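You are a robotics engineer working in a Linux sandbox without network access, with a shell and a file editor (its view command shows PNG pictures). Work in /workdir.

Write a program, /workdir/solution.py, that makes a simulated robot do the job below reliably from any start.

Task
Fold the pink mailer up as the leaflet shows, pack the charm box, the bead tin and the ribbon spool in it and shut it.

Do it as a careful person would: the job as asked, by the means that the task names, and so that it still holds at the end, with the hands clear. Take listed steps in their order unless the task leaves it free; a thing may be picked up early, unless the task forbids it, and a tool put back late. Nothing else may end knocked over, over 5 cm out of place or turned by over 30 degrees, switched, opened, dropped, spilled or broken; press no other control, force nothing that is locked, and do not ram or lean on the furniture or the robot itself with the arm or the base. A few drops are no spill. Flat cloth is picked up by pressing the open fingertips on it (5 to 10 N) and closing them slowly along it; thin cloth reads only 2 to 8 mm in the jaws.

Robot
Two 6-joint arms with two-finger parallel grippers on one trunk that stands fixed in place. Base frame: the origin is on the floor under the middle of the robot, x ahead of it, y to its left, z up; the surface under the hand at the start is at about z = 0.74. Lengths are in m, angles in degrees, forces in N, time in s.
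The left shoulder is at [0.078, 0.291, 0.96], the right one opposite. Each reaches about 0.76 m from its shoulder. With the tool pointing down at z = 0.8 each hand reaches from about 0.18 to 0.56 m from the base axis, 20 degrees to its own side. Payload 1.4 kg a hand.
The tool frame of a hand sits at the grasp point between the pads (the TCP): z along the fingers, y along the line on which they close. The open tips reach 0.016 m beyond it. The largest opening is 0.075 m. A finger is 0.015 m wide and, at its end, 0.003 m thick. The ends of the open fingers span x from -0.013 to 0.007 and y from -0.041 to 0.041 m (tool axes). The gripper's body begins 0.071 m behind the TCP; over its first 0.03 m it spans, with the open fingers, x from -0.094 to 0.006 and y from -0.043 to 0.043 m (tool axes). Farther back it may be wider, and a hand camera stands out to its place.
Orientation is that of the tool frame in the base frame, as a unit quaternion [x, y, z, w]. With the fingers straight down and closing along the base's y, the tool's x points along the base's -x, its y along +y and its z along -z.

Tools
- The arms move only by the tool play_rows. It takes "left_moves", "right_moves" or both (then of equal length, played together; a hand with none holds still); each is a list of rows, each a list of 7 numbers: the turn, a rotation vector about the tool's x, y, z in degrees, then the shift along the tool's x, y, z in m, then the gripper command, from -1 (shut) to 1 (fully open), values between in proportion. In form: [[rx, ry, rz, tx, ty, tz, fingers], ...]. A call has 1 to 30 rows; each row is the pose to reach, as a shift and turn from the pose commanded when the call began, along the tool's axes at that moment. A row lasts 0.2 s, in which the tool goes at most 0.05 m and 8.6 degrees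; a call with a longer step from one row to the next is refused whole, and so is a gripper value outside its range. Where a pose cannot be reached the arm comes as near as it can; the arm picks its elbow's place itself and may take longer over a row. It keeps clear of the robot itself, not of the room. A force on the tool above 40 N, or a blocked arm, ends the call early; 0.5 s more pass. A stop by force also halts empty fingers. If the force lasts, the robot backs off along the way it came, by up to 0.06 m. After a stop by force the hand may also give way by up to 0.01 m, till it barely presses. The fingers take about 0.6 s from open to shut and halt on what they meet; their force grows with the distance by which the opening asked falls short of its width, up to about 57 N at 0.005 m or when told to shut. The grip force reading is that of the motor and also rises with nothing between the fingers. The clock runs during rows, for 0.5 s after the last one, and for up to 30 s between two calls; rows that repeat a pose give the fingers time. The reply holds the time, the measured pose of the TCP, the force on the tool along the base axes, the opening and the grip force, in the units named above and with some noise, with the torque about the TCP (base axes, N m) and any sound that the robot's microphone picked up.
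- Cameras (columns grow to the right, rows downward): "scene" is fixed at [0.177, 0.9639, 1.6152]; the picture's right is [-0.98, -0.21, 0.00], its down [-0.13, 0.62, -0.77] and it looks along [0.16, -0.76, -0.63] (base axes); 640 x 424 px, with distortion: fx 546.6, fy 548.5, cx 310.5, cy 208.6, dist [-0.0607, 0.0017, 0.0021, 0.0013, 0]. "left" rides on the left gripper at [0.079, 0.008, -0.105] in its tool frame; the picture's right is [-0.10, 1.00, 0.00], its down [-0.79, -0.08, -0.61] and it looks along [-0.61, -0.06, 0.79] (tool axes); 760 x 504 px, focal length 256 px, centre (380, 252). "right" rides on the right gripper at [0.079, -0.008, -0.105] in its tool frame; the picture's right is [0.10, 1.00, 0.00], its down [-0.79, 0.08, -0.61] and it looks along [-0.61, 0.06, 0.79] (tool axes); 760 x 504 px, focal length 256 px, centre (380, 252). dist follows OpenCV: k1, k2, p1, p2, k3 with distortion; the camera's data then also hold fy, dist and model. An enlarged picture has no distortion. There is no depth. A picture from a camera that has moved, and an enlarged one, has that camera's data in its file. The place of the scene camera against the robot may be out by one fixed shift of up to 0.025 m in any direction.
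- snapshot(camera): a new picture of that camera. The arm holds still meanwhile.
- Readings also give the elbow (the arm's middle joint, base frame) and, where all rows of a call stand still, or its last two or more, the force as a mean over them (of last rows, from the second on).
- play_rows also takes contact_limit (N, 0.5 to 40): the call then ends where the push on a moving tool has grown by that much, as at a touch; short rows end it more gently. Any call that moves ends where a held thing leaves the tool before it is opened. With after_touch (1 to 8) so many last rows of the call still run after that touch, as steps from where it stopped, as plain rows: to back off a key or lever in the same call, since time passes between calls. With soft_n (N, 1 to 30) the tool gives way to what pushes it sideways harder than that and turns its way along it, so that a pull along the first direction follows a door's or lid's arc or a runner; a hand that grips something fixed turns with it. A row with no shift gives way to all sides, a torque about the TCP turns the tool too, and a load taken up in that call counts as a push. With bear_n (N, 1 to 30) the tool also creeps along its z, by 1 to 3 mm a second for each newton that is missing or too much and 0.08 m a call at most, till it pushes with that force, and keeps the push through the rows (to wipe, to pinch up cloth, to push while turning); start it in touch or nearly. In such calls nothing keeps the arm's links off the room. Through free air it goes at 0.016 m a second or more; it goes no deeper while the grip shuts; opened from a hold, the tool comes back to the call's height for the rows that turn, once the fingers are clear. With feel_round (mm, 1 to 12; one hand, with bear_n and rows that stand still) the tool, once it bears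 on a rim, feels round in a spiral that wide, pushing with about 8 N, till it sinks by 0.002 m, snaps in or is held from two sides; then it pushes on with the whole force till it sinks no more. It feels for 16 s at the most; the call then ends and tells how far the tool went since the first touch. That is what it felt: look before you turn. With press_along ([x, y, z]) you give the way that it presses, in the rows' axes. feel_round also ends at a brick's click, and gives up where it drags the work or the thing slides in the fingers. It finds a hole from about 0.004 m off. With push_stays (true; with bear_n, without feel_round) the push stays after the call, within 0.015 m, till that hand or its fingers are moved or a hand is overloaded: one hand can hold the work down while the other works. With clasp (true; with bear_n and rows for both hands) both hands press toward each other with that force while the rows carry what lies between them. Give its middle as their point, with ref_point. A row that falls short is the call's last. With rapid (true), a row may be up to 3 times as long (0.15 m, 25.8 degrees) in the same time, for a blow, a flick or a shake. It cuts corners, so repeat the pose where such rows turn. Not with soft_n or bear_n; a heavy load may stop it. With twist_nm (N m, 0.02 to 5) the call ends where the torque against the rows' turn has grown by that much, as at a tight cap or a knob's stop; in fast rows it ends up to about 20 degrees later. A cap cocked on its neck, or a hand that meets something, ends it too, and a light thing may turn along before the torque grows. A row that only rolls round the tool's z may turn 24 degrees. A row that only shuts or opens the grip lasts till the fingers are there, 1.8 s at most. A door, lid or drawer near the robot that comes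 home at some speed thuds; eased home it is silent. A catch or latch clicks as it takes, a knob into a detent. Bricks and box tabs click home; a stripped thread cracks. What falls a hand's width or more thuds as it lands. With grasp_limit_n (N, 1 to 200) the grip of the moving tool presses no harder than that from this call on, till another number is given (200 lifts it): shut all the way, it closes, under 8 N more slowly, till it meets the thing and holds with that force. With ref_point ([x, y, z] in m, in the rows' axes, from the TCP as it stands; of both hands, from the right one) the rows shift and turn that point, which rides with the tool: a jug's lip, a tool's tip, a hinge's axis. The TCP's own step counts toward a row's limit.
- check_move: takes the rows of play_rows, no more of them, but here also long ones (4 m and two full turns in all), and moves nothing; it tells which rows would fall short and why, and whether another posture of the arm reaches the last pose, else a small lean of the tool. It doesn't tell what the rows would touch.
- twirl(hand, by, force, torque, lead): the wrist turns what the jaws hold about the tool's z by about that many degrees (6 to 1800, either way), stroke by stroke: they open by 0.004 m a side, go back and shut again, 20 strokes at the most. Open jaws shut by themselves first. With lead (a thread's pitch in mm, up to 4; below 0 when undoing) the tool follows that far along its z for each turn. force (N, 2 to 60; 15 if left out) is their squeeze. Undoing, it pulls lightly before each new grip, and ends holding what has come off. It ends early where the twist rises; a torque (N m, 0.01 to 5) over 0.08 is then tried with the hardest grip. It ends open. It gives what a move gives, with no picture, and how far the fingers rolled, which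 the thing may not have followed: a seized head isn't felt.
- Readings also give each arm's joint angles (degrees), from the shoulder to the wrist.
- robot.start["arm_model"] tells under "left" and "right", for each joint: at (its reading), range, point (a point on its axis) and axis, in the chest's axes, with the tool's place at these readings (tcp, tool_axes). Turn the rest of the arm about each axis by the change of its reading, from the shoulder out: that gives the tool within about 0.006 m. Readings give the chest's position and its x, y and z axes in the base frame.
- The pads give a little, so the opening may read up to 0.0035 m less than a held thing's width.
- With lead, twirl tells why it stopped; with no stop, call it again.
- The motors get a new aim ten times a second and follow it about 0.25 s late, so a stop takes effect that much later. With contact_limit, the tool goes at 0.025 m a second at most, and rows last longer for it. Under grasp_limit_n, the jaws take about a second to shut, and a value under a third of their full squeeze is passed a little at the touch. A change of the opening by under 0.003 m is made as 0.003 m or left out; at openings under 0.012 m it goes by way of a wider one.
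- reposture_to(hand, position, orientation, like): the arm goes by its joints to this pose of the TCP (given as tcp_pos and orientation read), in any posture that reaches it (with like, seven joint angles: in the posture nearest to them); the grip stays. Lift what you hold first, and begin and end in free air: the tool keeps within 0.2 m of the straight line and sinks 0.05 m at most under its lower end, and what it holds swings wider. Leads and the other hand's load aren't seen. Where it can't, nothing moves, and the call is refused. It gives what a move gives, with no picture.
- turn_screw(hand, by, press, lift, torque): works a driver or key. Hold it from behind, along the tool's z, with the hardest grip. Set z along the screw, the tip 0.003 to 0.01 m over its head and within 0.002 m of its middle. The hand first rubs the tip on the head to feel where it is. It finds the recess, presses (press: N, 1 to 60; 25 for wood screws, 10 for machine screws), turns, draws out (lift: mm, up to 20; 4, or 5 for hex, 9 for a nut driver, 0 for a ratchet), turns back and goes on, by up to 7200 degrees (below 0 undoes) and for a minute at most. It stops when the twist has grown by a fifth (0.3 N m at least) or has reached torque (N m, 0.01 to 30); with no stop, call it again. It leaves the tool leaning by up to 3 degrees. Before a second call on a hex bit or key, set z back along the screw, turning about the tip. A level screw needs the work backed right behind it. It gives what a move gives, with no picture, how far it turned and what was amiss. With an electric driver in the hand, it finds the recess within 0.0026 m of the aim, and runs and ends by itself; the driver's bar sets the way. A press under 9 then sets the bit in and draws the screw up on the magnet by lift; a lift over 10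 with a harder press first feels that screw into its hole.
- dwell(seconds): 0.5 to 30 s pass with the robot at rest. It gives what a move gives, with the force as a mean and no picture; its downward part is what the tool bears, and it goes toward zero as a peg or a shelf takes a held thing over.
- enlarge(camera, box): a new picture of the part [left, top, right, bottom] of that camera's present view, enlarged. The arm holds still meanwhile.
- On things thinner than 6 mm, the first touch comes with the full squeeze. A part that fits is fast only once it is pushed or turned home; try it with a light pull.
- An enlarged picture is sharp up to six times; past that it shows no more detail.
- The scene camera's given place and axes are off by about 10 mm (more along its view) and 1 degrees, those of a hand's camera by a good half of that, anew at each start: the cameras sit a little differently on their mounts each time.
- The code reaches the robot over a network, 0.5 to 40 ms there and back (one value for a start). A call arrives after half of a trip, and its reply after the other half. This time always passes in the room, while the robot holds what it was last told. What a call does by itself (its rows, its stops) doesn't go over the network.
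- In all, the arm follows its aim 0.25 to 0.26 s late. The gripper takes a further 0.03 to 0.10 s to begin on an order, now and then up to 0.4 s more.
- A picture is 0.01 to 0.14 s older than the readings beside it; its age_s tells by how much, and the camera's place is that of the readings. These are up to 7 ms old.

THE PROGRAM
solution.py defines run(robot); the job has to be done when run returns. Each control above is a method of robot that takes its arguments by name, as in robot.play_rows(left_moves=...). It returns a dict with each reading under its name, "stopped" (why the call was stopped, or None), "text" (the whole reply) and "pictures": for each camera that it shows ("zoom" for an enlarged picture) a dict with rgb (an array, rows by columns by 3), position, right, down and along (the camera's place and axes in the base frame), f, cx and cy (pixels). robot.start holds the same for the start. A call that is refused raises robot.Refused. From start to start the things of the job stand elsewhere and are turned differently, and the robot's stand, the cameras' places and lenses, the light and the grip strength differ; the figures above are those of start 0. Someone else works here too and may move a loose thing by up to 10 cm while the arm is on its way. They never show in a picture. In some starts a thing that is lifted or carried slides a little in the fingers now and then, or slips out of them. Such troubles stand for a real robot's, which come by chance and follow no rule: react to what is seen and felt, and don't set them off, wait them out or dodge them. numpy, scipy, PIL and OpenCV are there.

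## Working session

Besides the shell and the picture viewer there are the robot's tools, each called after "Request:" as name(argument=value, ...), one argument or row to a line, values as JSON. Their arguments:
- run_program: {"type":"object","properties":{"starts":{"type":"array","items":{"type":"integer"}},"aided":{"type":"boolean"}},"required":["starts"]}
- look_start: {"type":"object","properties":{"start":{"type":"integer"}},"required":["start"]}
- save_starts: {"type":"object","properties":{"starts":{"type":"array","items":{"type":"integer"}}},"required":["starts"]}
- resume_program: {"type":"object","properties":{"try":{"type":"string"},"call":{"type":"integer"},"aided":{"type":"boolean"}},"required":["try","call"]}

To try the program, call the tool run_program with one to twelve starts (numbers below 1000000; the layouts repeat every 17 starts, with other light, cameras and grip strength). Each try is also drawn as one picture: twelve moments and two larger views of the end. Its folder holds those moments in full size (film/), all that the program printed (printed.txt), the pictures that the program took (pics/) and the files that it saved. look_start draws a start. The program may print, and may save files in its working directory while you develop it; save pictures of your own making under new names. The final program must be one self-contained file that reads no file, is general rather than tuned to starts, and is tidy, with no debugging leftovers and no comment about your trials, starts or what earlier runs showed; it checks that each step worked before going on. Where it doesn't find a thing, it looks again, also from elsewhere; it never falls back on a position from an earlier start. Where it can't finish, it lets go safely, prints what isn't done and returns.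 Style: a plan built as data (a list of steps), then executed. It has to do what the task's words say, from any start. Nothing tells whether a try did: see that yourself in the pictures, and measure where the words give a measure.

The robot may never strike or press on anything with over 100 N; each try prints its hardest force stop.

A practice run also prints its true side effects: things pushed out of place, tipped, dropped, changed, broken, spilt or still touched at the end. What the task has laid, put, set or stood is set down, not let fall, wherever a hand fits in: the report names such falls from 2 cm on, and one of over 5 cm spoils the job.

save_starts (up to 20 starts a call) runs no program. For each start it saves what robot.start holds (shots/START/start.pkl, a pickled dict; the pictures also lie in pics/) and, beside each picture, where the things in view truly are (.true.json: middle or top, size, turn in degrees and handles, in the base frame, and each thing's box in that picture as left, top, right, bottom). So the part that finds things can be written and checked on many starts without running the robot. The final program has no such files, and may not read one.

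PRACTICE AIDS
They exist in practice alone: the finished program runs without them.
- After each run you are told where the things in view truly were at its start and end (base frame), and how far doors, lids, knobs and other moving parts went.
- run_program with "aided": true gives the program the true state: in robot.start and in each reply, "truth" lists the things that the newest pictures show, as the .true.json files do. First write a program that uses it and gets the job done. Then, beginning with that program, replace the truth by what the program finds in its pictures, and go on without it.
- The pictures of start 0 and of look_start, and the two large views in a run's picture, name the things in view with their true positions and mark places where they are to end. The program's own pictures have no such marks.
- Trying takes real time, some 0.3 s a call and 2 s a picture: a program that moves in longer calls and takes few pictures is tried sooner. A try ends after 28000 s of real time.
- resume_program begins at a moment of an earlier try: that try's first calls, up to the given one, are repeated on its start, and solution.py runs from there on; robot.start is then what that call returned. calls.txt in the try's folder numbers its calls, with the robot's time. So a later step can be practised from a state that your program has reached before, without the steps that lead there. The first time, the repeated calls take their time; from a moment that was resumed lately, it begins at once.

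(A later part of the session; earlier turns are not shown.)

```bash
cd /workdir; cat src/i_pack.py src/j_shut.py; cat dev/dv.py; cat sm.sh
```

```text
# ---------------------------------------------------------------- packing

LEANS = range(-12, 48, 3)
# The items go in a row across the box, clear of the lid's wings: where each lands, and whereto it then slides.
ROW = {"charm box": (0.05, 0.05), "bead tin": (-0.006, 0.002), "ribbon spool": (-0.055, -0.049)}


class Packing(Bench):

    def __init__(self, robot):
        super().__init__(robot)
        self.places = {}    # the poses of the items that were last seen outside the box
        self.stowed = {}    # the places of the others, in the box's axes
        self.end = None     # the side at which the row begins: 1 left, -1 right
        self.load = None    # the item in the left hand, and the hand's poses since it took it

    def inside(self, place):
        return (np.abs(app(inv(self.M), place[:3, 3])[:2]) < (0.055, 0.083)).all()

    def is_packed(self, name):
        if name not in self.stowed or self.end is None:
            return False
        ahead, aside, _ = self.stowed[name]
        return abs(ahead) < 0.02 and abs(aside) + ITEMS[name].length / 2 < 0.0795 and self.end * aside > ROW[name][1] - 0.007

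    def spot(self, picture, name, around, reach):
        """The item's pose on the tray, in the box or on the table, or None."""
        place = find_item(picture, name, on_table(*around[:2, 3], heading(around)) @ pose(None, TRAY_FLOOR * Z), reach)
        if place is not None:
            on_tray = (np.abs(app(inv(self.tray), place[:3, 3])[:2]) < TRAY_HALF + 0.01).all()
            sight = app(place, ITEM_HEIGHT * Z) - picture.pose[:3, 3]
            place = shifted(place, sight / sight[2] * ((CARD if self.inside(place) else TRAY_FLOOR * on_tray) - TRAY_FLOOR))
            self.forget(name)
            if self.inside(place):
                self.stowed[name] = app(inv(self.M), place[:3, 3])
            else:
                self.places[name] = place
        return place

    def forget(self, name):
        self.places.pop(name, None)
        self.stowed.pop(name, None)

    def over_tray(self):
        """A pose of the left hand from which its camera sees the tray and the table between it and the box."""
        middle = (2 * self.tray[:3, 3] + self.M[:3, 3]) / 3
        return self.viewpoint("left", middle, product((0.12, 0.2, 0.05), (0.08, 0.16), (0.36, 0.3)))

    def over_box(self):
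        """A pose of the left hand from which its camera sees the box's floor, as steeply as the arm allows."""
        arm = self.arms["left"]
        cameras = [self.in_box(0.079 + 0.22 * sin(lean - 3), 0.24) @ downward((0, 0, 0), 0, lean) for lean in (0, 6, 12, 18, 24)]
        return max((C @ pose(None, -arm.mount[:3, 3]) for C in cameras), key=lambda T: min(arm.room(T), 8))

    def look_for(self, name):
        """The item's pose, from above the tray or else from other sides."""
        middle = between(self.tray, self.M, 0.4)
        for side, T in (("left", self.over_tray()), ("left", self.over_box()), *((side, self.lookout(side)) for side in SIDES)):
            self.come(side, [shifted(T, max(0, TABLE + 0.2 - T[2, 3]) * Z), T], 0.075)
            picture = self.look(side)
            found = {other: self.spot(picture, other, middle, 0.3) for other in ITEMS if not self.is_packed(other)}
            if found[name] is not None:
                return found[name]
        raise Trouble(f"the {name} is not to be seen")

    def facing(self, name, place):
        """The item's pose with its x along the row, or away from the left shoulder and clear of the lid, as its shape allows."""
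        away = bearing(place[:3, 3] - self.arms["left"].points[0])
        away = np.interp(app(inv(self.M), place[:3, 3])[0], (0.1, 0.18), (heading(self.M) + 10, away))
        turn = ((heading(self.M) - 90 if self.near_box(place) else away) - heading(place) + 180) % 360 - 180
        return place @ pose(rot(Z, turn if ITEMS[name].round else 180 * round(turn / 180)))

    def near_box(self, place):
        return (np.abs(app(inv(self.M), place[:3, 3])[:2]) < (0.08, 0.165)).all()

    def in_box(self, aside, height=0.0):
        return self.M @ pose(rot(Z, -90), (-0.001, aside, CARD + height))

    def ease(self, lean, places):
        """How well the left arm reaches these places with the hand at this lean."""
        rooms = [self.arms["left"].room(shifted(P, height * Z) @ item_grip(lean)) for P in places for height in (0, 0.05)]
        return min(*rooms, 25) - 0.1 * abs(lean - 19)

    def best_way(self, name, place):
        """The hand's lean, and the end at which the row begins or else a stop on the tray from which the item can go on."""
        now = [app(inv(self.M), place[:3, 3])[1]] * int(self.inside(place))
        ways = [(self.ease(lean, [place, shifted(place, 0.03 * Z), self.in_box(end * ROW[name][0])]), lean, end)
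                for end in ([self.end] if any(map(self.is_packed, ITEMS)) else [1, -1])
                for lean in LEANS if all(hand_fits(lean, aside) for aside in [end * ROW[name][0], *now])]
        ease, lean, end = max(ways, default=(0, 0, 0))
        if ease > 3:
            return lean, end, None
        stops = [self.facing(name, self.tray @ pose(None, (x, 0, TRAY_FLOOR))) for x in (0, -0.045, 0.045, -0.09, 0.09)]
        stop = max(stops, key=lambda P: min([0.06] + [apart(P, other)[0] for n, other in self.places.items() if n != name]))
        ease, lean = max((self.ease(lean, [place, stop]), lean) for lean in LEANS if all(hand_fits(lean, aside) for aside in now))
        self.demand(ease > 0, f"the {name} is out of reach")
        return lean, self.end, stop

    def pack(self, name):
        """Hover over the item until it is seen to lie still, take it, and put it in the box or nearer to it."""
        place = self.facing(name, self.look_for(name))
        for _ in range(4):
            lean, self.end, stop = self.best_way(name, place)
            G, inside = item_grip(lean), self.inside(place)
            self.travel("left", shifted(place @ G, (0.085 if self.near_box(place) else 0.05) * Z),
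                        opening=ITEMS[name].width + 0.008 if inside else 0.075, linger=1)
            before, place = place, self.spot(self.look("left"), name, place, 0.12)
            self.demand(place is not None, f"the {name} is no longer there")
            place = self.facing(name, place)
            if apart(before, place)[0] < 0.008:
                break
        self.take(name, place @ G)
        if stop is not None:
            self.bear([shifted(T @ G, (0.075 if inside else 0.035) * Z) for T in (place, stop)])
            self.set_down(stop @ G, 0.05)
            return
        if not inside:
            gate = self.off(self.in_box(max(0.2, app(inv(self.M), place[:3, 3])[1] - 0.02), 0.075) @ G, -0.02 * X)
            level = shifted(place @ G, 0.075 * Z)
            self.bear([level, pose(between(level, gate, 0.5)[:3, :3], gate[:3, 3]), gate])
            self.demand(in_place(self.look("left"), self.M, self.angles), "the box has been moved")
        self.put_in(name, G, 0.03 if inside else 0.078)

    def take(self, name, T):
        self.busy["left"] = True
        self.go("left", [shifted(T, 0.025 * Z), T], step=0.02, linger=1)
        self.fingers("left", 0, grasp_limit_n=15)
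        self.call("dwell", seconds=0.7)
        self.demand(abs(self.width("left") - ITEMS[name].width + 0.001) < 0.005, f"the hand has missed the {name}")
        self.load = name, [T]
        self.forget(name)
        self.go("left", shifted(T, 0.03 * Z), carrying=True)

    def holds(self):
        return self.load is not None and self.width("left") > ITEMS[self.load[0]].width - 0.008

    def bear(self, poses):
        self.travel("left", poses, carrying=True, linger=1)
        self.load[1].extend(poses)
        self.demand(self.holds(), f"the {self.load[0]} has slipped out")

    def put_in(self, name, G, height):
        """Over the wall, see how the item sits in the fingers; land it beside the others, slide it up to them and look."""
        landing, slot = self.end * np.array(ROW[name])
        self.bear([self.in_box(0.6 * landing, height) @ G])
        expected = self.arms["left"].pose @ inv(G)
        held = find_item(self.look("left"), name, expected, 0.015)
        if held is not None:
            G = shifted(G, -app(inv(expected), held[:3, 3]) * X)
        self.go("left", [self.in_box(landing, h) @ G for h in (min(height, 0.05), 0.025)], step=0.02, carrying=True)
        self.go("left", [self.in_box(aside, 0.004) @ G for aside in (landing, slot)], step=0.01, carrying=True)
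        self.set_down(self.in_box(slot) @ G, 0.085)
        self.travel("left", self.over_box(), linger=1)
        picture = self.look("left")
        self.estimate([picture], {})
        for other in [name, *filter(self.is_packed, ITEMS)]:
            self.spot(picture, other, self.in_box(0), 0.07)

    def set_down(self, T, height):
        """Set the load down with the hand at this pose, and lift the hand off it to that height."""
        self.go("left", [shifted(T, 0.004 * Z), T], [0 * Z, -0.4 * Z], step=0.01, linger=1, carrying=True)
        self.go("left", self.arms["left"].pose)
        self.fingers("left", ITEMS[self.load[0]].width + 0.006)
        self.load = None
        self.leave("left", [back(T, rise / -T[2, 2]) for rise in (0.025, height)], step=0.025)

    def put_back(self):
        way = self.load[1]
        self.go("left", [*way[:0:-1], shifted(way[0], 0.04 * Z)])
        self.set_down(way[0], 0.085)

    def stand_off(self):
        if self.holds():
            self.manages(f"put the {self.load[0]} back", self.put_back)
        self.load = None
        super().stand_off()


def item_grip(lean):
    R = downward((0, 0, 0), 0, lean)[:3, :3]
    return pose(R, 0.007 * Z - R @ TIP)


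def hand_fits(lean, aside):
    """Whether the fingers, which widen toward their backs, and the camera keep clear of both side walls."""
    return (-0.021 - aside) / 0.0016 <= lean <= np.interp(aside, (-0.045, -0.02, 0, 0.05), (24, 40, 42, 15))


# ---------------------------------------------------------------- shutting the box

WING_GRIPS = {"left": grip(0.038, -0.019, 65, -1), "right": grip(0.038, 0.019, -69, 1)}
TILTED = 18    # the angle of the lid at which both hands reach its wings
PROPPED = 42   # the angle at which the lid's wing lands on the finger under it
# Lowering the lid with its flap between the jaws: its angle and their opening.
LOWERING = [(47, 0.046), (54, 0.046), (60, 0.046), (66, 0.046), (71, 0.046), (76, 0.05), (81, 0.056), (86, 0.062), (91, 0.062)]


class Shutting(Bench):

    def wings_are_in(self):
        return self.angle("lid") > 45 or (self.angle("lid") > 15 and min(map(self.angle, WINGS)) > 70)

    def bring_lid(self):
        """The left hand tilts the lid forward by a wing, as the right one takes the box to where it is shut.
        Dragged by its lid alone, the box would chatter and shake the items toward the front wall."""
        def at(lid):
            return self.place("left lid wing", {"lid": lid}) @ WING_GRIPS["left"]

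        self.hold_front("right", grip(0.044, 0.026, -50, -1), 90)
        self.carry("wings")
        self.see()
        self.pinch("left", "left lid wing", WING_GRIPS["left"], 0.04, 0.03)
        self.work("left", [at(0), at(10), at(TILTED)], -Z, step=0.02)
        self.angles["lid"] = TILTED
        self.carry("shut")
        self.go("left", at(TILTED), -3 * Z)
        self.let_go("right", 0.05, 0.03)
        self.go("right", self.off(self.arms["right"].aim, (-0.02, -0.06, 0.01)))
        self.see()

    def fold_wings(self):
        """Take a wing in each hand, fold both and tilt the lid until they are caught between the side walls."""
        def at(lid, wing):
            changes = {"lid": lid, **dict.fromkeys(WINGS, wing)}
            return {side: self.place(side + " lid wing", changes) @ WING_GRIPS[side] for side in SIDES}

        def both(stages, force):
            self.move({side: [stage[side] for stage in stages] for side in SIDES}, dict.fromkeys(SIDES, -force * Z), step=0.02, linger=1)

        if self.angle("lid") < TILTED - 5 or not self.is_at("shut"):
            self.bring_lid()
        for side in SIDES:
            if not self.busy[side]:
                self.pinch(side, side + " lid wing", WING_GRIPS[side], 0.04, 0.03)
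        bent = max(map(self.angle, WINGS))
        both([at(lid, max(wing, bent)) for lid, wing in ((TILTED, 0), (12, 30), (8, 60), (8, 93))], 1.5)
        both([at(15, 93), at(25, 92), at(35, 91), at(45, 90), at(52, 90)], 2.5)
        self.call("dwell", seconds=8)
        self.move({side: arm.aim for side, arm in self.arms.items()})
        self.move({side: arm.aim for side, arm in self.arms.items()}, opening=0.02, linger=2)
        way_out = [(10, 0, 0, 0), (25, 0.01, 0.07, 0.015), (40, 0.02, 0.11, 0.06)]
        self.move({side: [self.off(back(arm.aim, 0.03) @ pose(rot(Y, pitch)), (x, SIGN[side] * y, z)) for pitch, x, y, z in way_out]
                   for side, arm in self.arms.items()})
        self.busy = dict.fromkeys(SIDES, False)

    def prop_lid(self):
        """Lay the left hand's fingers on the side wall under the lid, where they stop it halfway and hold the box."""
        def at(*point):
            z = (sin(38) * cos(22), -cos(38) * cos(22), -sin(22))
            return self.hand(point, z, (-cos(38), -sin(38), 0), (-0.007, 0, TIP[2]))

        self.approach("left", at(-0.05, 0.15, 0.1), 0)
        self.go("left", [at(-0.04, 0.13, 0.085), at(-0.028, 0.1, 0.078), at(-0.026, 0.068, 0.073)], step=0.02)
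        self.go("left", at(-0.02, 0.068, 0.068), -3 * Z, step=0.01)
        self.press("left", at(-0.02, 0.068, 0.066), 12)

    def tuck(self):
        """Bend the tuck flap down over the propped lid, keep it bent between the jaws, and lower it into the box."""
        def on_flap(lid, flap, pitch, opening=0.066, place=0.038):
            P = self.panel("tuck flap", {"lid": lid, "tuck flap": flap})
            return self.hand(app(P, (place, 0, -CARD / 2)), (cos(pitch), 0, -sin(pitch)), -Y, (0, opening / 2, TIP[2])), P[:3, 2]

        def on_both(lid, opening):
            """One fingertip on the lid, the other on the flap, but never below the front wall's top."""
            changes = {"lid": lid, "tuck flap": 116}
            near = app(self.panel("tuck flap", changes), (0.041, 0, -CARD / 2))
            P = self.panel("lid", changes)
            far = app(P, (0.071, 0, -CARD / 2))
            across = unit(np.maximum(near, (-1, -1, 0.068)) - far)
            return self.hand(far + across * opening / 2, np.cross(across, Y), -Y), P[:3, 2]

        self.prop_lid()
        self.see()
        lid, bent = self.angle("lid"), self.angle("tuck flap")
        first = on_flap(lid, bent, 62)[0]
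        self.approach("right", [self.off(first, (-0.05, -0.15, 0.04)), self.off(first, 0.04 * Z)], 0.066)
        self.work("right", on_flap(lid - 3, bent, 68, place=0.036)[0], step=0.02)
        self.insist("right", [on_flap(lid + 3, bent, 70), on_flap(PROPPED, bent + 2, 73)], 0.5, 3)
        flaps = [flap for flap in (10, 20, 35, 50, 65, 80, 92, 100) if flap > bent]
        self.insist("right", [on_flap(PROPPED, flap, min(75 + flap / 5, 82)) for flap in flaps], 4, 9)
        for opening, force in ((0.058, 4), (0.052, 2)):
            self.work("right", on_flap(PROPPED - 1, 104, 84, opening, 0.04)[0], (force, 0, -3), opening, step=0.015)
        self.work("right", on_both(PROPPED - 1, 0.046)[0], -3 * Z, 0.046, step=0.015, linger=2)
        prop = self.arms["left"].pose
        self.leave("left", [prop, self.off(prop, (-0.012, 0.03, 0.012)), self.off(prop, (-0.03, 0.09, 0.04))], step=0.015)
        for lid, opening in LOWERING:
            self.arms["right"].opening = opening
            self.insist("right", [on_both(lid, opening)], 3, 6 if lid < 85 else 12)
        T = on_both(*LOWERING[-1])[0]
        self.work("right", T, -11 * Z, linger=3)
        self.leave("right", [T, self.hand((-0.045, 0, 0.12), (0.35, 0, -1), -Y)])

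    def flap_is_in(self):
        return self.angle("lid") > 72 and self.angle("lid") + self.angle("tuck flap") > 155

    def press_lid(self):
        def at(lid):
            return self.hand(app(self.panel("lid", {"lid": lid}), (0.095, 0, -CARD / 2)), (0.35, 0, -1), -X)

        now = self.angle("lid")
        self.approach("right", shifted(at(now), 0.035 * Z), 0)
        self.insist("right", [(at(lid), -Z) for lid in (now, 74, 82, 88, 91, 92) if lid >= now], 2, 12)
        self.work("right", at(92), -12 * Z, linger=2)
        self.leave("right", [at(90), shifted(at(90), 0.06 * Z)])


import sys,glob,pickle,os,traceback,time,gzip
for _f in sorted(glob.glob('/workdir/src/*.py')): exec(compile(open(_f).read(),_f,'exec'),globals())
np.set_printoptions(suppress=True,linewidth=200,formatter={'float':lambda x:f'{x:g}','int':str})
ABB={'FW':'front wall','BW':'back wall','LID':'lid','TF':'tuck flap','TIP':'tipped'}
for _s in SIDES:
    for _n in ('front ear','back ear','outer wall','wall top','inner wall','lid wing'): ABB[(_s[0]+''.join(w[0] for w in _n.split())).upper()]=_s+' '+_n
SH={v:k for k,v in ABB.items()}
def ang(**k): return {ABB[a]:v for a,v in k.items()}
def fa(A,ref=None,tol=1.5): return ' '.join(f'{SH[n]}={v:.0f}' for n,v in A.items() if abs(v-(ref or {}).get(n,0))>tol)
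def fm(M): return f'({M[0,3]:.3f},{M[1,3]:.3f},{heading(M):.1f})'
def caller():
    st=[t for t in traceback.extract_stack() if '/src/' in t.filename and os.path.basename(t.filename)[0] in 'hijz' and t.name!='work_through']
    return f'{st[-1].name}:{st[-1].lineno}' if st else 'see'
def pack_pic(p): return dict(jpg=cv2.imencode('.png',p.rgb)[1],pose=p.pose,focal=p.focal,centre=p.centre,dist=p.distortion)
def unpack_pic(d):
    T=d['pose']; p=Picture(dict(rgb=cv2.imdecode(d['jpg'],1),along=T[:3,2],right=T[:3,0],position=T[:3,3],f=d['focal'][0],fy=d['focal'][1],cx=d['centre'][0],cy=d['centre'][1],dist=d['dist'])); return p
def true_tray(T):
    return on_table(*T['bead tin']['centre'][:2],bearing(np.subtract(T['charm box']['centre'],T['ribbon spool']['centre'])))
class Dev(Job):
    """logs; with truthful, uses the truth in place of the vision"""
    n=0; off_=None; tM=None; nd=0; stop_at=None
    def __init__(s,robot):
        s.tA={}; s.shown={}; s.T={}; Job.__init__(s,robot)
    def __getstate__(s):
        d=dict(s.__dict__); d.pop('robot'); d['reply']={k:v for k,v in d['reply'].items() if k!='pictures'}; return d
    def call(s,name,**kw):
        r=Job.call(s,name,**kw); s.n+=1
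        if 'truth' in r: s.take_truth(r['truth'])
        if name=='play_rows':
            for l in r['text'].split('\n'):
                if not l.startswith(('clock','left_','right_','chest','stops so','left joints','right joints')): print('    !',s.n,l[:160])
        return r
    def take_truth(s,truth):
        T={t['name']:t for t in truth}; s.T.update(T); s.fresh=T
        s.tA.update({n[12:]:t['now'] for n,t in T.items() if 'now' in t and n.startswith('pink mailer ')})
        if 'pink mailer' in T:
            m=T['pink mailer']; s.tilt=m['tilt']; s.tA['tipped']=m['tilt'] if m['tilt']>2 and s.tA.get('front wall',0)<50 else 0
        P=fold(s.tA); N=[n for n in('front wall','back wall','left outer wall','right outer wall','left front ear','right front ear','left back ear','right back ear') if 'pink mailer '+n in T]
        k=[n for n in N if 'wall' in n]
        if len(k)>1: N=k
        if len(N)<2: return
        A=np.array([P[n][:2,3] for n in N]); B=np.array([T['pink mailer '+n]['pivot'][:2] for n in N]); a=A-A.mean(0); c=B-B.mean(0)
        yaw=np.degrees(np.arctan2((a[:,0]*c[:,1]-a[:,1]*c[:,0]).sum(),(a*c).sum()))
        s.tM=on_table(*(B.mean(0)-rot(Z,yaw)[:2,:2]@A.mean(0)),yaw)
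    def move(s,paths,*a,**k):
        try: Job.move(s,paths,*a,**k)
        finally:
            if s.M is not None and caller()!='see':
                I=inv(s.M); o=f'{s.n:3d} {caller():16s}'
                for side in paths:
                    if len(paths)>1 and s.holder and s.holder[0]==side: continue
                    arm=s.arms[side]; p=app(I@arm.pose,TIP)*1000; e=app(I@arm.aim,TIP)*1000-p
                    o+=f' {side[0]}{np.round(p).astype(int)} e{np.round(e).astype(int)} f{np.round(I[:3,:3]@arm.felt(),1)} w{s.width(side)*1000:.1f}'
                if s.off_ is not None:
                    D=I@s.off_@s.tM; o+=f' |{D[0,3]*1000:.0f},{D[1,3]*1000:.0f},{heading(D):.0f} t{s.tilt} '+fa(s.tA,s.shown)
                    s.shown.update({n:v for n,v in s.tA.items() if abs(v-s.shown.get(n,0))>1.5})
                if caller().startswith(('latch','roll_side','stroke','press_top','catch')) or os.environ.get('TAB'):
                    k=list(paths)[0]; A=s.tA; t=app(fold(A)[k+' inner wall'],(.064,0,0))*1000
                    o=o.split(' t'+str(s.tilt))[0]+f' t{s.tilt} |'+' '.join(f'{A.get(n,0):.1f}' for n in (k+' outer wall',k+' wall top',k+' inner wall','back wall','front wall'))+f' tab {abs(t[1]):.1f},{t[2]:.1f}'
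                print(o)
    def dump(s,kind,**d):
        s.nd+=1; pickle.dump(dict(d,kind=kind,at=caller(),step=s.step,M=s.M,angles=dict(s.angles),tM=None if s.off_ is None else s.off_@s.tM,tA=dict(s.tA),T=dict(s.T),off=s.off_,tilt=getattr(s,'tilt',0),
                                 hands={k:(a.pose,s.width(k),s.busy[k]) for k,a in s.arms.items()}),open(f'data_{s.n:04d}_{kind}.pkl','wb'))
    def estimate(s,pictures,outcome):
        if s.off_ is None and s.tM is not None: s.off_=s.M@inv(s.tM); print('calibrated',fm(s.M),'true',fm(s.tM))
        s.dump('box',pictures=[pack_pic(p) for p in pictures],outcome=outcome,locked=s.locked())
        t=time.process_time(); Job.estimate(s,pictures,outcome); o=f'  seen {fm(s.M)} {fa({n:v for n,v in s.angles.items() if n not in s.locked()},tol=4)} q{LAST["track"][2]:.2f} {time.process_time()-t:.0f}s'
        if s.tM is not None:
            D=inv(s.off_@s.tM)@s.M; o+=f' ERR {D[0,3]*1000:.1f},{D[1,3]*1000:.1f},{heading(D):.1f} '+fa({n:s.angle(n)-v for n,v in s.tA.items()},tol=4.5)
        print(o)
    def spot(s,p,name,around,reach):
        J=Job.spot(s,p,name,around,reach); t=s.T.get(name); o=f'   {name} q{LAST["match_item"][1]:.2f} '+(fm(J) if J is not None else 'NONE')+f' {np.round(s.stowed[name][:2]*1000) if name in s.stowed else ""}'
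        if t and s.off_ is not None:
            I=app(s.off_,np.array(t['centre'])-.0085*Z); o+=f' true tilt {t["tilt"]} inbox {np.round(app(inv(s.off_@s.tM),I)*1000)}'+(f' err {np.round((J[:3,3]-I)*1000)}' if J is not None else '')
        if J is None: s.dump('item',pictures=[pack_pic(p)],name=name)
        print(o); return J
    def perform(s,step):
        s.step=step.what
        if s.stop_at and s.stop_at in step.what: raise SystemExit
        s.top=LAST['top']; pickle.dump(s,open(f'state_{s.n:04d}.pkl','wb'))
        print(f"== {step.what} #{s.tries[step.what]+1} call {s.n} t={s.reply.get('clock',0):.0f}")
        if step.what in s.hooks: s.hooks[step.what](s)
        Job.perform(s,step)
        if 'tray' in step.what and 'find' in step.what and s.tray is not None: print('tray',fm(s.tray),' '.join(k+fm(s.station(k)) for k in STATIONS))
LAST={}; Dev.hooks={}
def _watch(name,show=None):
    f=globals()[name]
    def g(*a,**k):
        r=LAST[name]=f(*a,**k)
        if show: print('  ',name,show(r,*a))
        return r
    globals()[name]=g
for _n in ('track','match_item','least_squares'): _watch(_n)
if not os.environ.get('QUIET') and not sys.argv[0].endswith(('tt.py','ti.py','dry.py')):
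    _watch('find_blank',lambda r,*a:f'{fm(r[0])} {r[1]:.2f}'); _watch('find_tray',lambda r,*a:f'{fm(r[0])} {r[1]:.2f}'); _watch('calibrate',lambda r,rig,*a:f'{fm(r)} misfit {np.sqrt(np.mean(LAST["least_squares"].fun**2)):.2f} n{len(LAST["least_squares"].fun)}')
_due=due
def due(job,step):
    if sys._getframe(1).f_code.co_name=='work_through': LAST['top']=[p.what for p in PLAN].index(step.what)
    return _due(job,step)
def dev(resume=None,stop_at=None,first=None,hooks={}):
    def run(robot):
        out=sys.stdout; sys.stdout=open('log.txt','w',buffering=1); Dev.hooks=hooks
        try:
            if resume:
                s=pickle.load(open(glob.glob(f'/workdir/runs/{resume[0]}*/state_{resume[1]:04d}.pkl')[0],'rb')); s.robot=robot; s.__dict__.setdefault('rolled',set(s.latched))
            else: s=Dev(robot); s.top=0
            s.stop_at=stop_at
            if first: first(s)
            work_through(s,PLAN[s.top:])
        except SystemExit: pass
        except Exception as e:
            print('CRASH',repr(e)[:300],[(os.path.basename(t.filename),t.lineno) for t in traceback.extract_tb(e.__traceback__)][1:])
        sys.stdout=out; print(open('log.txt').read().split('\n')[-2][:200])
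    return run
#!/bin/bash
# summary of a log
grep -E "^==|Trouble|seen|CRASH|!|q[01]\.|misfit|find_|Could" /workdir/runs/$1/log.txt | cut -c1-${W:-200}
```

```bash
cd /workdir; awk '/== pack the charm/{f=1} f' runs/093_start18/log.txt | cut -c1-170 | head -90
```

```text
== pack the charm box #1 call 668 t=644
670 look_for:59      l[2 196 229] e[0 0 -1] f[0.4 -0.7 -1.4] w75.1 r[28 -353 212] e[0 0 2] f[0.2 0.2 0.7] w40.0 |0,2,-1 t0 
   charm box q0.92 (0.360,0.077,13.9)  true tilt 0 inbox [-8 179 4] err [-1 -1 0]
   bead tin q0.99 (0.447,0.092,-3.1)  true tilt 0 inbox [76 213 4] err [-2 -1 0]
   ribbon spool q0.96 (0.536,0.108,-3.1)  true tilt 0 inbox [158 248 4] err [-1 -0 0]
673 pack:105         l[-5 182 61] e[0 -3 0] f[-0.7 -0.3 2.7] w75.1 |0,1,-0 t0 
   charm box q0.81 (0.360,0.076,13.9)  true tilt 0 inbox [-7 179 4] err [-0 -2 0]
676 take:126         l[-7 181 11] e[1 -3 0] f[-0.4 -0.2 2.1] w75.1 |0,1,-0 t0 
678 take:127         l[-6 181 10] e[1 -3 1] f[-0.6 -0.2 2.5] w60.1 |0,1,-0 t0 
681 take:132         l[-4 181 43] e[-1 -2 -2] f[0.2 -0.3 0.2] w54.7 |0,1,-0 t0 
683 bear:138         l[-22 201 84] e[1 -1 1] f[-0.3 -0.1 1.1] w54.7 |0,1,-0 t0 
686 bear:138         l[0 -27 88] e[-1 -4 0] f[-0.1 -0.3 0] w54.7 |0,1,-0 t0 
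689 put_in:150       l[1 -46 35] e[-2 -3 0] f[-0.3 -0.1 0.3] w54.7 |0,1,-0 t0 
691 put_in:151       l[0 -47 16] e[-1 -3 -2] f[-0 -0.3 -0.3] w54.7 |1,1,-0 t0 
693 set_down:161     l[-2 -45 9] e[1 -5 1] f[-0.4 0.1 1] w54.7 |1,1,-0 t0 
695 set_down:162     l[-2 -45 9] e[0 0 -1] f[-0.3 0 0.2] w54.7 |1,1,-0 t0 
697 set_down:163     l[-4 -43 6] e[2 -3 3] f[-0.5 0.2 1.6] w61.7 |1,1,-0 t0 
699 set_down:165     l[-4 -16 92] e[3 -1 3] f[-0.4 0.3 1.6] w61.7 |0,1,-0 t0 
701 put_in:153       l[-14 9 127] e[1 -4 3] f[-0.4 0.1 2.7] w61.7 |0,1,-0 t0 
  seen (0.326,-0.101,-12.2) FW=90 BW=89 LID=-19 q0.97 0s ERR -1.0,-3.0,0.5 
   charm box q0.89 (0.314,-0.142,-101.2) [-3 -42] true tilt 0 inbox [-2 -43 3] err [-2 -2 0]
  seen (0.327,-0.099,-12.2) FW=90 BW=89 LID=-20 q0.97 0s ERR -0.8,-1.0,0.4 
== pack the charm box #2 call 706 t=679
708 look_for:59      l[2 197 228] e[0 -1 1] f[0.2 -0.6 -0.8] w74.7 r[26 -352 212] e[1 -1 2] f[0.2 0.2 1.4] w40.0 |0,1,-1 t0 
   charm box q0.86 (0.316,-0.139,79.9) [-3 -41] true tilt 0 inbox [-2 -43 3] err [-0 1 0]
   bead tin q0.99 (0.447,0.092,-3.1)  true tilt 0 inbox [76 213 4] err [-2 0 0]
   ribbon spool q0.96 (0.536,0.108,-3.1)  true tilt 0 inbox [158 248 4] err [-1 0 0]
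711 pack:105         l[-1 -40 97] e[-1 -2 -2] f[0.1 -0.3 -0.6] w64.3 |1,1,-0 t0 
   charm box q0.85 (0.315,-0.143,-100.1) [-3 -45] true tilt 0 inbox [-2 -43 3] err [-1 -3 0]
714 take:126         l[-2 -43 12] e[-1 -2 -2] f[-0.3 0.1 0.5] w64.3 |1,1,-0 t0 
716 take:127         l[-3 -42 9] e[0 -3 1] f[-0.2 0 0.8] w54.9 |1,1,-0 t0 
719 take:132         l[-5 -41 37] e[2 -4 3] f[-0.2 0 1.3] w54.9 |1,1,-0 t0 
721 bear:138         l[-4 -31 38] e[3 1 2] f[-0 0.4 0.9] w54.9 |1,1,-0 t0 
724 put_in:150       l[-1 -43 36] e[-1 -3 -1] f[-0.3 0.1 0.7] w54.9 |1,1,-0 t0 
726 put_in:151       l[-1 -44 15] e[-1 -2 -1] f[0 -0 -0] w54.9 |1,1,-0 t0 
728 set_down:161     l[-2 -43 9] e[1 -3 1] f[-0.3 0.4 1.1] w54.9 |1,1,-0 t0 
730 set_down:162     l[-2 -43 9] e[0 0 0] f[-0.3 0.1 0.3] w54.9 |1,1,-0 t0 
732 set_down:163     l[-3 -43 7] e[0 0 1] f[-0.3 0.2 0.7] w61.9 |1,1,-0 t0 
734 set_down:165     l[-6 -12 90] e[5 -2 5] f[-0.3 0.4 2.4] w61.9 |1,1,-0 t0 
736 put_in:153       l[-15 -2 119] e[1 -3 0] f[-0.5 0.2 2.5] w61.9 |1,1,-0 t0 
  seen (0.327,-0.102,-12.5) FW=90 BW=89 LID=-19 q0.98 0s ERR -0.6,-3.6,-0.0 
   charm box q0.82 (0.315,-0.142,-102.5) [-2 -42] true tilt 0 inbox [-3 -43 3] err [-0 -2 0]
  seen (0.327,-0.099,-12.2) FW=90 BW=89 LID=-20 q0.96 0s ERR -0.6,-0.8,0.3 
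== pack the charm box #3 call 741 t=709
743 look_for:59      l[1 196 228] e[1 0 1] f[0.1 -0.3 -0.1] w74.9 r[28 -353 212] e[0 -1 2] f[0.2 0 0.7] w40.0 |0,1,-1 t0 
   charm box q0.86 (0.316,-0.138,78.9) [-3 -40] true tilt 0 inbox [-3 -44 3] err [1 2 0]
   bead tin q0.99 (0.447,0.093,-3.1)  true tilt 0 inbox [76 213 4] err [-2 0 0]
   ribbon spool q0.95 (0.536,0.109,-3.1)  true tilt 0 inbox [158 248 4] err [-1 1 0]
746 pack:105         l[-1 -39 96] e[-2 -1 -1] f[-0.3 0.1 0.3] w62.8 |0,1,-0 t0 
   charm box q0.85 (0.314,-0.143,-102.1) [-4 -46] true tilt 0 inbox [-3 -43 3] err [-1 -3 0]
749 take:126         l[-2 -43 10] e[-2 -2 0] f[-0.2 -0.1 0.2] w62.8 |1,1,-0 t0 
751 take:127         l[-3 -44 10] e[-1 -2 0] f[-0.2 0.1 0.6] w54.7 |1,1,-0 t0 
754 take:132         l[-4 -42 36] e[0 -3 4] f[0 -0.4 0.5] w54.7 |0,1,-0 t0 
756 bear:138         l[-4 -31 39] e[2 1 1] f[-0.1 0.3 0.7] w54.7 |1,1,-0 t0 
759 put_in:150       l[0 -46 34] e[-1 -4 1] f[-0.4 0.1 1.1] w54.7 |0,1,-0 t0 
761 put_in:151       l[-1 -46 14] e[0 -4 0] f[-0 -0.2 0.2] w54.7 |1,1,-0 t0 
763 set_down:161     l[-1 -46 10] e[0 -4 0] f[-0.4 0.2 0.8] w54.7 |1,1,-0 t0 
765 set_down:162     l[-1 -46 10] e[0 0 0] f[-0.2 0.1 0.3] w54.7 |1,1,-0 t0 
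767 set_down:163     l[-3 -44 8] e[2 -2 2] f[-0.6 0.5 1.9] w61.7 |1,1,-0 t0 
769 set_down:165     l[-6 -17 91] e[5 0 4] f[-0.1 0.4 1.8] w61.7 |1,1,-0 t0 
771 put_in:153       l[-13 -3 119] e[0 -2 0] f[-0.1 -0.1 1.3] w61.7 |0,1,-0 t0 
  seen (0.326,-0.102,-12.4) FW=90 BW=89 LID=-19 q0.98 0s ERR -0.8,-3.7,0.1 
   charm box q0.81 (0.316,-0.144,-102.4) [-2 -43] true tilt 0 inbox [-2 -44 3] err [-1 -3 0]
  seen (0.327,-0.099,-12.3) FW=90 BW=89 LID=-20 q0.97 0s ERR -0.7,-1.2,0.3 
== pack the bead tin #1 call 776 t=739
778 look_for:59      l[1 196 229] e[1 0 0] f[0.2 -0.2 0.1] w74.7 r[29 -352 213] e[-1 -1 1] f[0 -0.1 -0.8] w40.0 |0,1,-1 t0 
   bead tin q0.99 (0.447,0.092,-3.1)  true tilt 0 inbox [76 213 4] err [-2 -0 0]
   ribbon spool q0.96 (0.537,0.108,-3.1)  true tilt 0 inbox [158 248 4] err [-1 -0 0]
781 pack:105         l[76 215 62] e[0 -2 -1] f[0.2 -0.1 -0.1] w74.7 |1,1,-0 t0 
   bead tin q0.98 (0.448,0.092,-2.3)  true tilt 0 inbox [76 213 4] err [-1 -0 0]
784 take:126         l[76 215 12] e[1 -2 -1] f[0.2 -0.1 0] w74.7 |1,1,-0 t0 
786 take:127         l[75 215 10] e[2 -3 1] f[-0.4 -0.1 0.9] w52.4 |1,1,-0 t0 
789 take:132         l[74 215 41] e[3 -3 0] f[-0.2 -0.2 0.7] w46.4 |1,1,-0 t0 
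791 bear:138         l[-24 199 84] e[3 1 1] f[0.3 -0 0] w46.4 |1,1,-0 t0 
794 bear:138         l[-3 7 86] e[2 -4 2] f[-0.3 0.3 2] w46.4 |1,1,-0 t0 
797 put_in:150       l[-3 8 34] e[2 -2 1] f[-0.2 0.1 1.1] w46.4 |1,1,-0 t0 
799 put_in:151       l[-1 3 13] e[0 -5 1] f[-0.2 -0.3 0.8] w46.4 |1,1,-0 t0 
801 set_down:161     l[-2 2 9] e[1 -4 1] f[0.3 -0.4 -0.6] w46.4 |1,1,-0 t0 
803 set_down:162     l[-2 1 9] e[0 0 0] f[-0.3 -0 0.4] w46.4 |1,1,-0 t0 
805 set_down:163     l[-2 2 9] e[0 0 0] f[-0.3 -0.1 0.4] w53.5 |1,1,-0 t0 
807 set_down:165     l[-3 25 93] e[2 0 2] f[-0.1 -0 0.5] w53.5 |1,1,-0 t0 
809 put_in:153       l[-12 -4 122] e[-1 -2 -2] f[0.1 -0.1 -0.2] w53.5 |0,1,-0 t0 
  seen (0.327,-0.102,-12.5) FW=90 BW=89 LID=-20 q0.96 0s ERR -0.5,-4.0,-0.1 
   bead tin q0.96 (0.326,-0.098,-102.5) [-1 4] true tilt 0 inbox [-1 1 4] err [-1 -1 -1]
   charm box q0.78 (0.316,-0.145,-101.5) [-2 -44] true tilt 0 inbox [-2 -45 3] err [-1 -3 0]
  seen (0.327,-0.099,-12.2) FW=90 BW=89 LID=-20 q0.97 0s ERR -1.0,-0.8,0.4 
== pack the ribbon spool #1 call 814 t=773
816 look_for:59      l[2 196 229] e[1 0 0] f[0.2 -0.4 -0.5] w74.5 r[27 -352 211] e[0 -1 3] f[0.1 0.1 1.2] w40.0 |1,1,-1 t0 
   ribbon spool q0.96 (0.537,0.108,-3.1)  true tilt 0 inbox [158 248 4] err [-1 0 0]
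819 pack:105         l[162 249 63] e[-1 -2 -2] f[-0.4 -0.1 0.5] w74.5 |1,1,-1 t0 
```

```bash
cd /workdir; awk '/== roll the left/{f=1} f' runs/093_start19/log.txt | cut -c1-420 | head -16; echo; awk '/== roll the left/{f=1} f' runs/093_start31/log.txt | cut -c1-420 | head -16; cat dev/plan.py | head -70
```

```text
== roll the left side wall over and lock it #1 call 523 t=532
525 hold_side:221    r[-27 -92 94] e[1 2 1] f[-0.2 0.1 1] w35.5 l[-39 522 217] e[4 4 -3] f[-0 0.6 -4.2] w40.3 |2,-2,0 t0 
528 hold_side:222    r[-4 -91 28] e[5 1 2] f[0.3 -0 0.7] w35.5 |2,-2,0 t0 
530 hold_side:223    r[-2 -92 29] e[2 1 2] f[-0.1 0.1 1.1] w8.8 |2,-2,0 t0 
532 hold_side:224    r[-3 -92 28] e[3 1 2] f[-0 0.1 -4.8] w8.8 |2,-2,0 t0 
534 fold_side:241    l[-66 140 274] e[-3 4 7] f[0.3 0.4 1.3] w40.3 |2,-2,0 t0 
  seen (0.361,-0.193,5.3) FW=92 BW=87 LID=-18 LFE=102 LBE=99 q0.97 0s ERR -3.1,-1.1,0.0 
536 raise_side:262   l[-65 143 274] e[-3 4 7] f[0.3 0.4 1.3] w40.3 |3,1,-0 t0 
Trouble as it went to roll the left side wall over and lock it: left hand would fall short: row 20, 21, 22 (row 20: the arm would meet the robot's body; short by 0.012 m and 1.0 degrees; no clear posture reaches the last pose from here; it does with the tool turned by [-10.0, 3.0, -11.0] degrees about the base axes)
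538 stand_off:176    r[-1 -88 28] e[0 0 0] f[-0.1 0 0.4] w8.8 |3,1,-0 t0 
540 stand_off:176    r[-2 -88 27] e[1 0 1] f[-0.3 -0 1.4] w23.8 |3,1,-0 t0 
542 stand_off:176    r[-25 -88 137] e[1 0 -3] f[0.8 0.1 -2.5] w23.8 |3,1,-0 t0 
  seen (0.363,-0.190,5.1) FW=91 BW=87 LID=-17 LFE=87 LBE=97 LOW=-8 LWT=-17 LIW=42 q0.98 2s ERR -1.8,2.2,-0.1 LFE=-14 LIW=42 LWT=-17 LOW=-8
== roll the left side wall over and lock it #2 call 546 t=552
548 hold_side:221    r[-27 -92 94] e[1 1 1] f[0.2 0.1 -0.1] w34.8 l[-39 522 217] e[3 3 -3] f[-0.1 0.6 -3.7] w0.0 |2,-2,0 t0 
551 hold_side:222    r[-1 -93 29] e[2 2 1] f[-0 0.2 0.7] w34.8 |2,-2,0 t0 

== roll the left side wall over and lock it #1 call 603 t=598
605 hold_side:221    r[-29 -91 92] e[3 1 3] f[-0.5 0 2.7] w34.7 l[-41 524 217] e[6 2 -3] f[0.4 0.4 -4] w40.3 |1,-2,-0 t0 
608 hold_side:222    r[-2 -91 29] e[2 1 1] f[-0.2 0 1] w34.7 |1,-2,-0 t0 
610 hold_side:223    r[-3 -91 28] e[3 1 2] f[-0.4 -0 2] w8.8 |1,-2,-0 t0 
612 hold_side:224    r[-4 -91 28] e[4 0 2] f[-0.4 -0.1 -3.7] w8.8 |1,-2,-0 t0 
614 fold_side:241    l[-61 153 273] e[-2 4 2] f[0.3 -0.2 0.1] w40.3 |1,-2,-0 t0 
  seen (0.361,-0.194,5.0) FW=91 BW=88 LID=-20 LFE=100 LBE=100 q0.98 0s ERR -2.0,-1.3,0.2 
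616 raise_side:262   l[-60 156 273] e[-2 4 2] f[0.3 -0.2 0.1] w40.3 |2,1,-0 t0 
Trouble as it went to roll the left side wall over and lock it: left hand would fall short: row 19, 20 (row 19: the arm would meet the robot's body; short by 0.016 m and 1.0 degrees; no clear posture reaches the last pose from here; it does with the tool turned by [-9.0, 3.0, -11.0] degrees about the base axes)
618 stand_off:176    r[-1 -88 28] e[-1 0 0] f[-0 0.1 -0.1] w8.8 |2,1,-0 t0 
620 stand_off:176    r[-3 -88 26] e[1 0 1] f[-0.2 0.1 1.3] w23.7 |2,1,-0 t0 
622 stand_off:176    r[-22 -88 131] e[-2 1 2] f[-1.3 0.2 2.9] w23.7 |2,1,-0 t0 
  seen (0.362,-0.191,4.9) FW=91 BW=89 LID=-19 LFE=99 LBE=97 q0.99 2s ERR -1.0,1.6,0.3 
== roll the left side wall over and lock it #2 call 626 t=618
628 hold_side:221    r[-27 -92 94] e[0 1 1] f[0.4 0.1 -0.6] w34.9 l[-38 524 217] e[1 2 -3] f[-0 0.4 -4.4] w0.0 |1,-2,-0 t0 
631 hold_side:222    r[-1 -91 30] e[1 1 0] f[0.3 -0 -0.3] w34.9 |1,-2,-0 t0 
import sys; sys.path.insert(0,'/workdir/dev')
from dv import *
def hand_cloud(w=0.0,side='right'):
    P=[]
    zs=[16,12,8,2,-4,-10,-18,-26,-34,-42,-52,-60,-68]
    for z in zs:
        x0=np.interp(-z,[-16,8,42,52,68],[-7,-27,-62,-96,-96]); t=np.interp(-z,[-16,8,42,52,68],[3.3,7,24,27,29])
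        for x in np.linspace(x0,7,max(2,int((7-x0)/12)+2)):
            for s in(1,-1):
                P.append((x,s*(t+w*500),z,0))
                if w>0.01 or x in(x0,7): P.append((x,s*w*500,z,0))
    for x in np.linspace(-85,-4,6):
        for y in np.linspace(-33,33,5):
            if x in(-85,-4) or abs(y)==33: P.append((x,y,-80,11))
    P+=[(-44,0,z,30) for z in(-110,-135,-160,-180)]+[(-84,0,-100,16)]+[(x,0,-123,7) for x in range(-10,70,12)]+[(84,8*SIGN[side],-118,20)]
    P=np.array(P,float)/1000
    return P[:,:3],P[:,3]
def ik(side,T):
    """vectorised; returns room (deg), q-ish, extra spheres"""
    R=T[:,:3,:3]; W=T[:,:3,3]+R@np.array([-.044,0,-.167]); b=np.array([.06,.3*SIGN[side],.96])
    d=W-b; r=np.hypot(d[:,0],d[:,1]); e=np.c_[d[:,:2]/r[:,None],0*r]; n=np.cross(Z,e); z=R[:,:,2]
    zr=(z*e).sum(1); zn=(z*n).sum(1); pitch=np.degrees(np.arctan2(-z[:,2],zr)); j5=np.degrees(np.arcsin(np.clip(zn,-1,1)))
    d4=e*cos(pitch)[:,None]-Z*sin(pitch)[:,None]; a5=-e*sin(pitch)[:,None]-Z*cos(pitch)[:,None]
    j6=np.degrees(np.arctan2((np.cross(a5,R[:,:,0])*z).sum(1),(a5*R[:,:,0]).sum(1)))
    pr=r-.02-.0737*cos(pitch); pz=d[:,2]+.0737*sin(pitch); D=np.hypot(pr,pz); L1,L2=.264,.2522
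    c=(D*D-L1*L1-L2*L2)/(2*L1*L2); bend=np.degrees(np.arccos(np.clip(c,-1,1)))
    up=np.degrees(np.arctan2(pz,pr)+np.arctan2(L2*sin(bend),L1+L2*cos(bend))); j2=90-up; j3=bend+13.7; j4=pitch-j2-(j3-90)
    room=np.min([88-abs(j4),75-abs(j5),118-abs(j6),j3-35,175-j3,118-j2],axis=0); room[c>1]=-30
    J4=W-.0737*d4; El=b+e*(.02+L1*cos(up))[:,None]+Z*(L1*sin(up))[:,None]
    ex=np.stack([W-a5*.04,W-a5*.062,J4,J4*.8+El*.2,J4*.6+El*.4,J4*.4+El*.6,J4*.2+El*.8,El],1)
    return room,np.c_[j2,j3,j4,j5,j6],ex
EXR=np.array([.03,.03,.042,.035,.035,.035,.035,.045])
def panel_dist(P,poses,names=None):
    out={}
    for n,T in poses.items():
        if names is not None and n not in names: continue
        L=(P-T[:3,3].astype(np.float32))@T[:3,:3].astype(np.float32); C=PANELS[n].corners[:,:2]; E=np.roll(C,-1,0)-C
        N=np.c_[E[:,1],-E[:,0]]/np.linalg.norm(E,axis=1)[:,None]
        d2=(L[...,:2]@N.T.astype(np.float32)-(N*C).sum(1).astype(np.float32)).max(-1)
        out[n]=np.hypot(np.maximum(d2,0),L[...,2])-CARD/2
    return out
def body(side,T,w,M):
    """points (box frame) and radii of hands at box-frame poses T"""
    P,r=hand_cloud(w,side); room,q,ex=ik(side,M@T)
    pts=np.concatenate([np.einsum('nij,pj->npi',T[:,:3,:3],P)+T[:,None,:3,3],app(inv(M),ex)],1)
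    far=np.r_[np.minimum(np.linalg.norm(P-(0,w/2,.016),axis=1),np.linalg.norm(P-(0,-w/2,.016),axis=1)),np.full(len(EXR),.2)]
    return pts.astype(np.float32),np.r_[r,EXR],far,room,q
def gaps(side,T,w,M,angles,other=None,skip=(),near=0.012):
    """clearances (m) per obstacle, as dict of (N,P) arrays"""
    pts,r,far,room,q=body(side,T,w,M)
    g={n:d-r for n,d in panel_dist(pts,fold(angles)).items() if n not in skip}
    g['table']=pts[...,2]-r
    Wd=app(M,pts); g['plate']=np.hypot(np.maximum(Wd[...,0]-.175,0),np.maximum(np.maximum(.775-Wd[...,2],Wd[...,2]-.86),0))-r
    if other is not None:
        from scipy.spatial import cKDTree
        op,orr,_,_,_=body(other[0],other[1][None],other[2],M); op=op[0]
        sm=orr==0; d=cKDTree(op[sm]).query(pts,distance_upper_bound=.1)[0]
        big=(np.linalg.norm(pts[:,:,None]-op[~sm],axis=-1)-orr[~sm]).min(-1)
        g['other']=np.minimum(d,big)-r-.018
    return g,far,room,q
def show(tag,side,T,w,Ms,angles,other=None,skip=()):
    res={};rooms=[]
    for M in Ms:
        g,far,room,q=gaps(side,T[None],w,M,angles,other,skip); rooms.append(room[0])
        for n,d in g.items():
            d=np.where(far>0.02,d[0],1); i=d.argmin()
            if d[i]<res.get(n,(1,))[0]: res[n]=(d[i],far[i])
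    inv_={v:k for k,v in ABB.items()}
    low=' '.join(f'{inv_.get(n,n)}:{d*1000:.0f}@{f*1000:.0f}' for n,(d,f) in sorted(res.items(),key=lambda x:x[1]) if d<0.016)
    print(f'{tag:9s}z{np.round(T[:3,2],2)} x{np.round(T[:3,0],2)} room',np.round(rooms).astype(int),'q',np.round(q[0]).astype(int),low)
```

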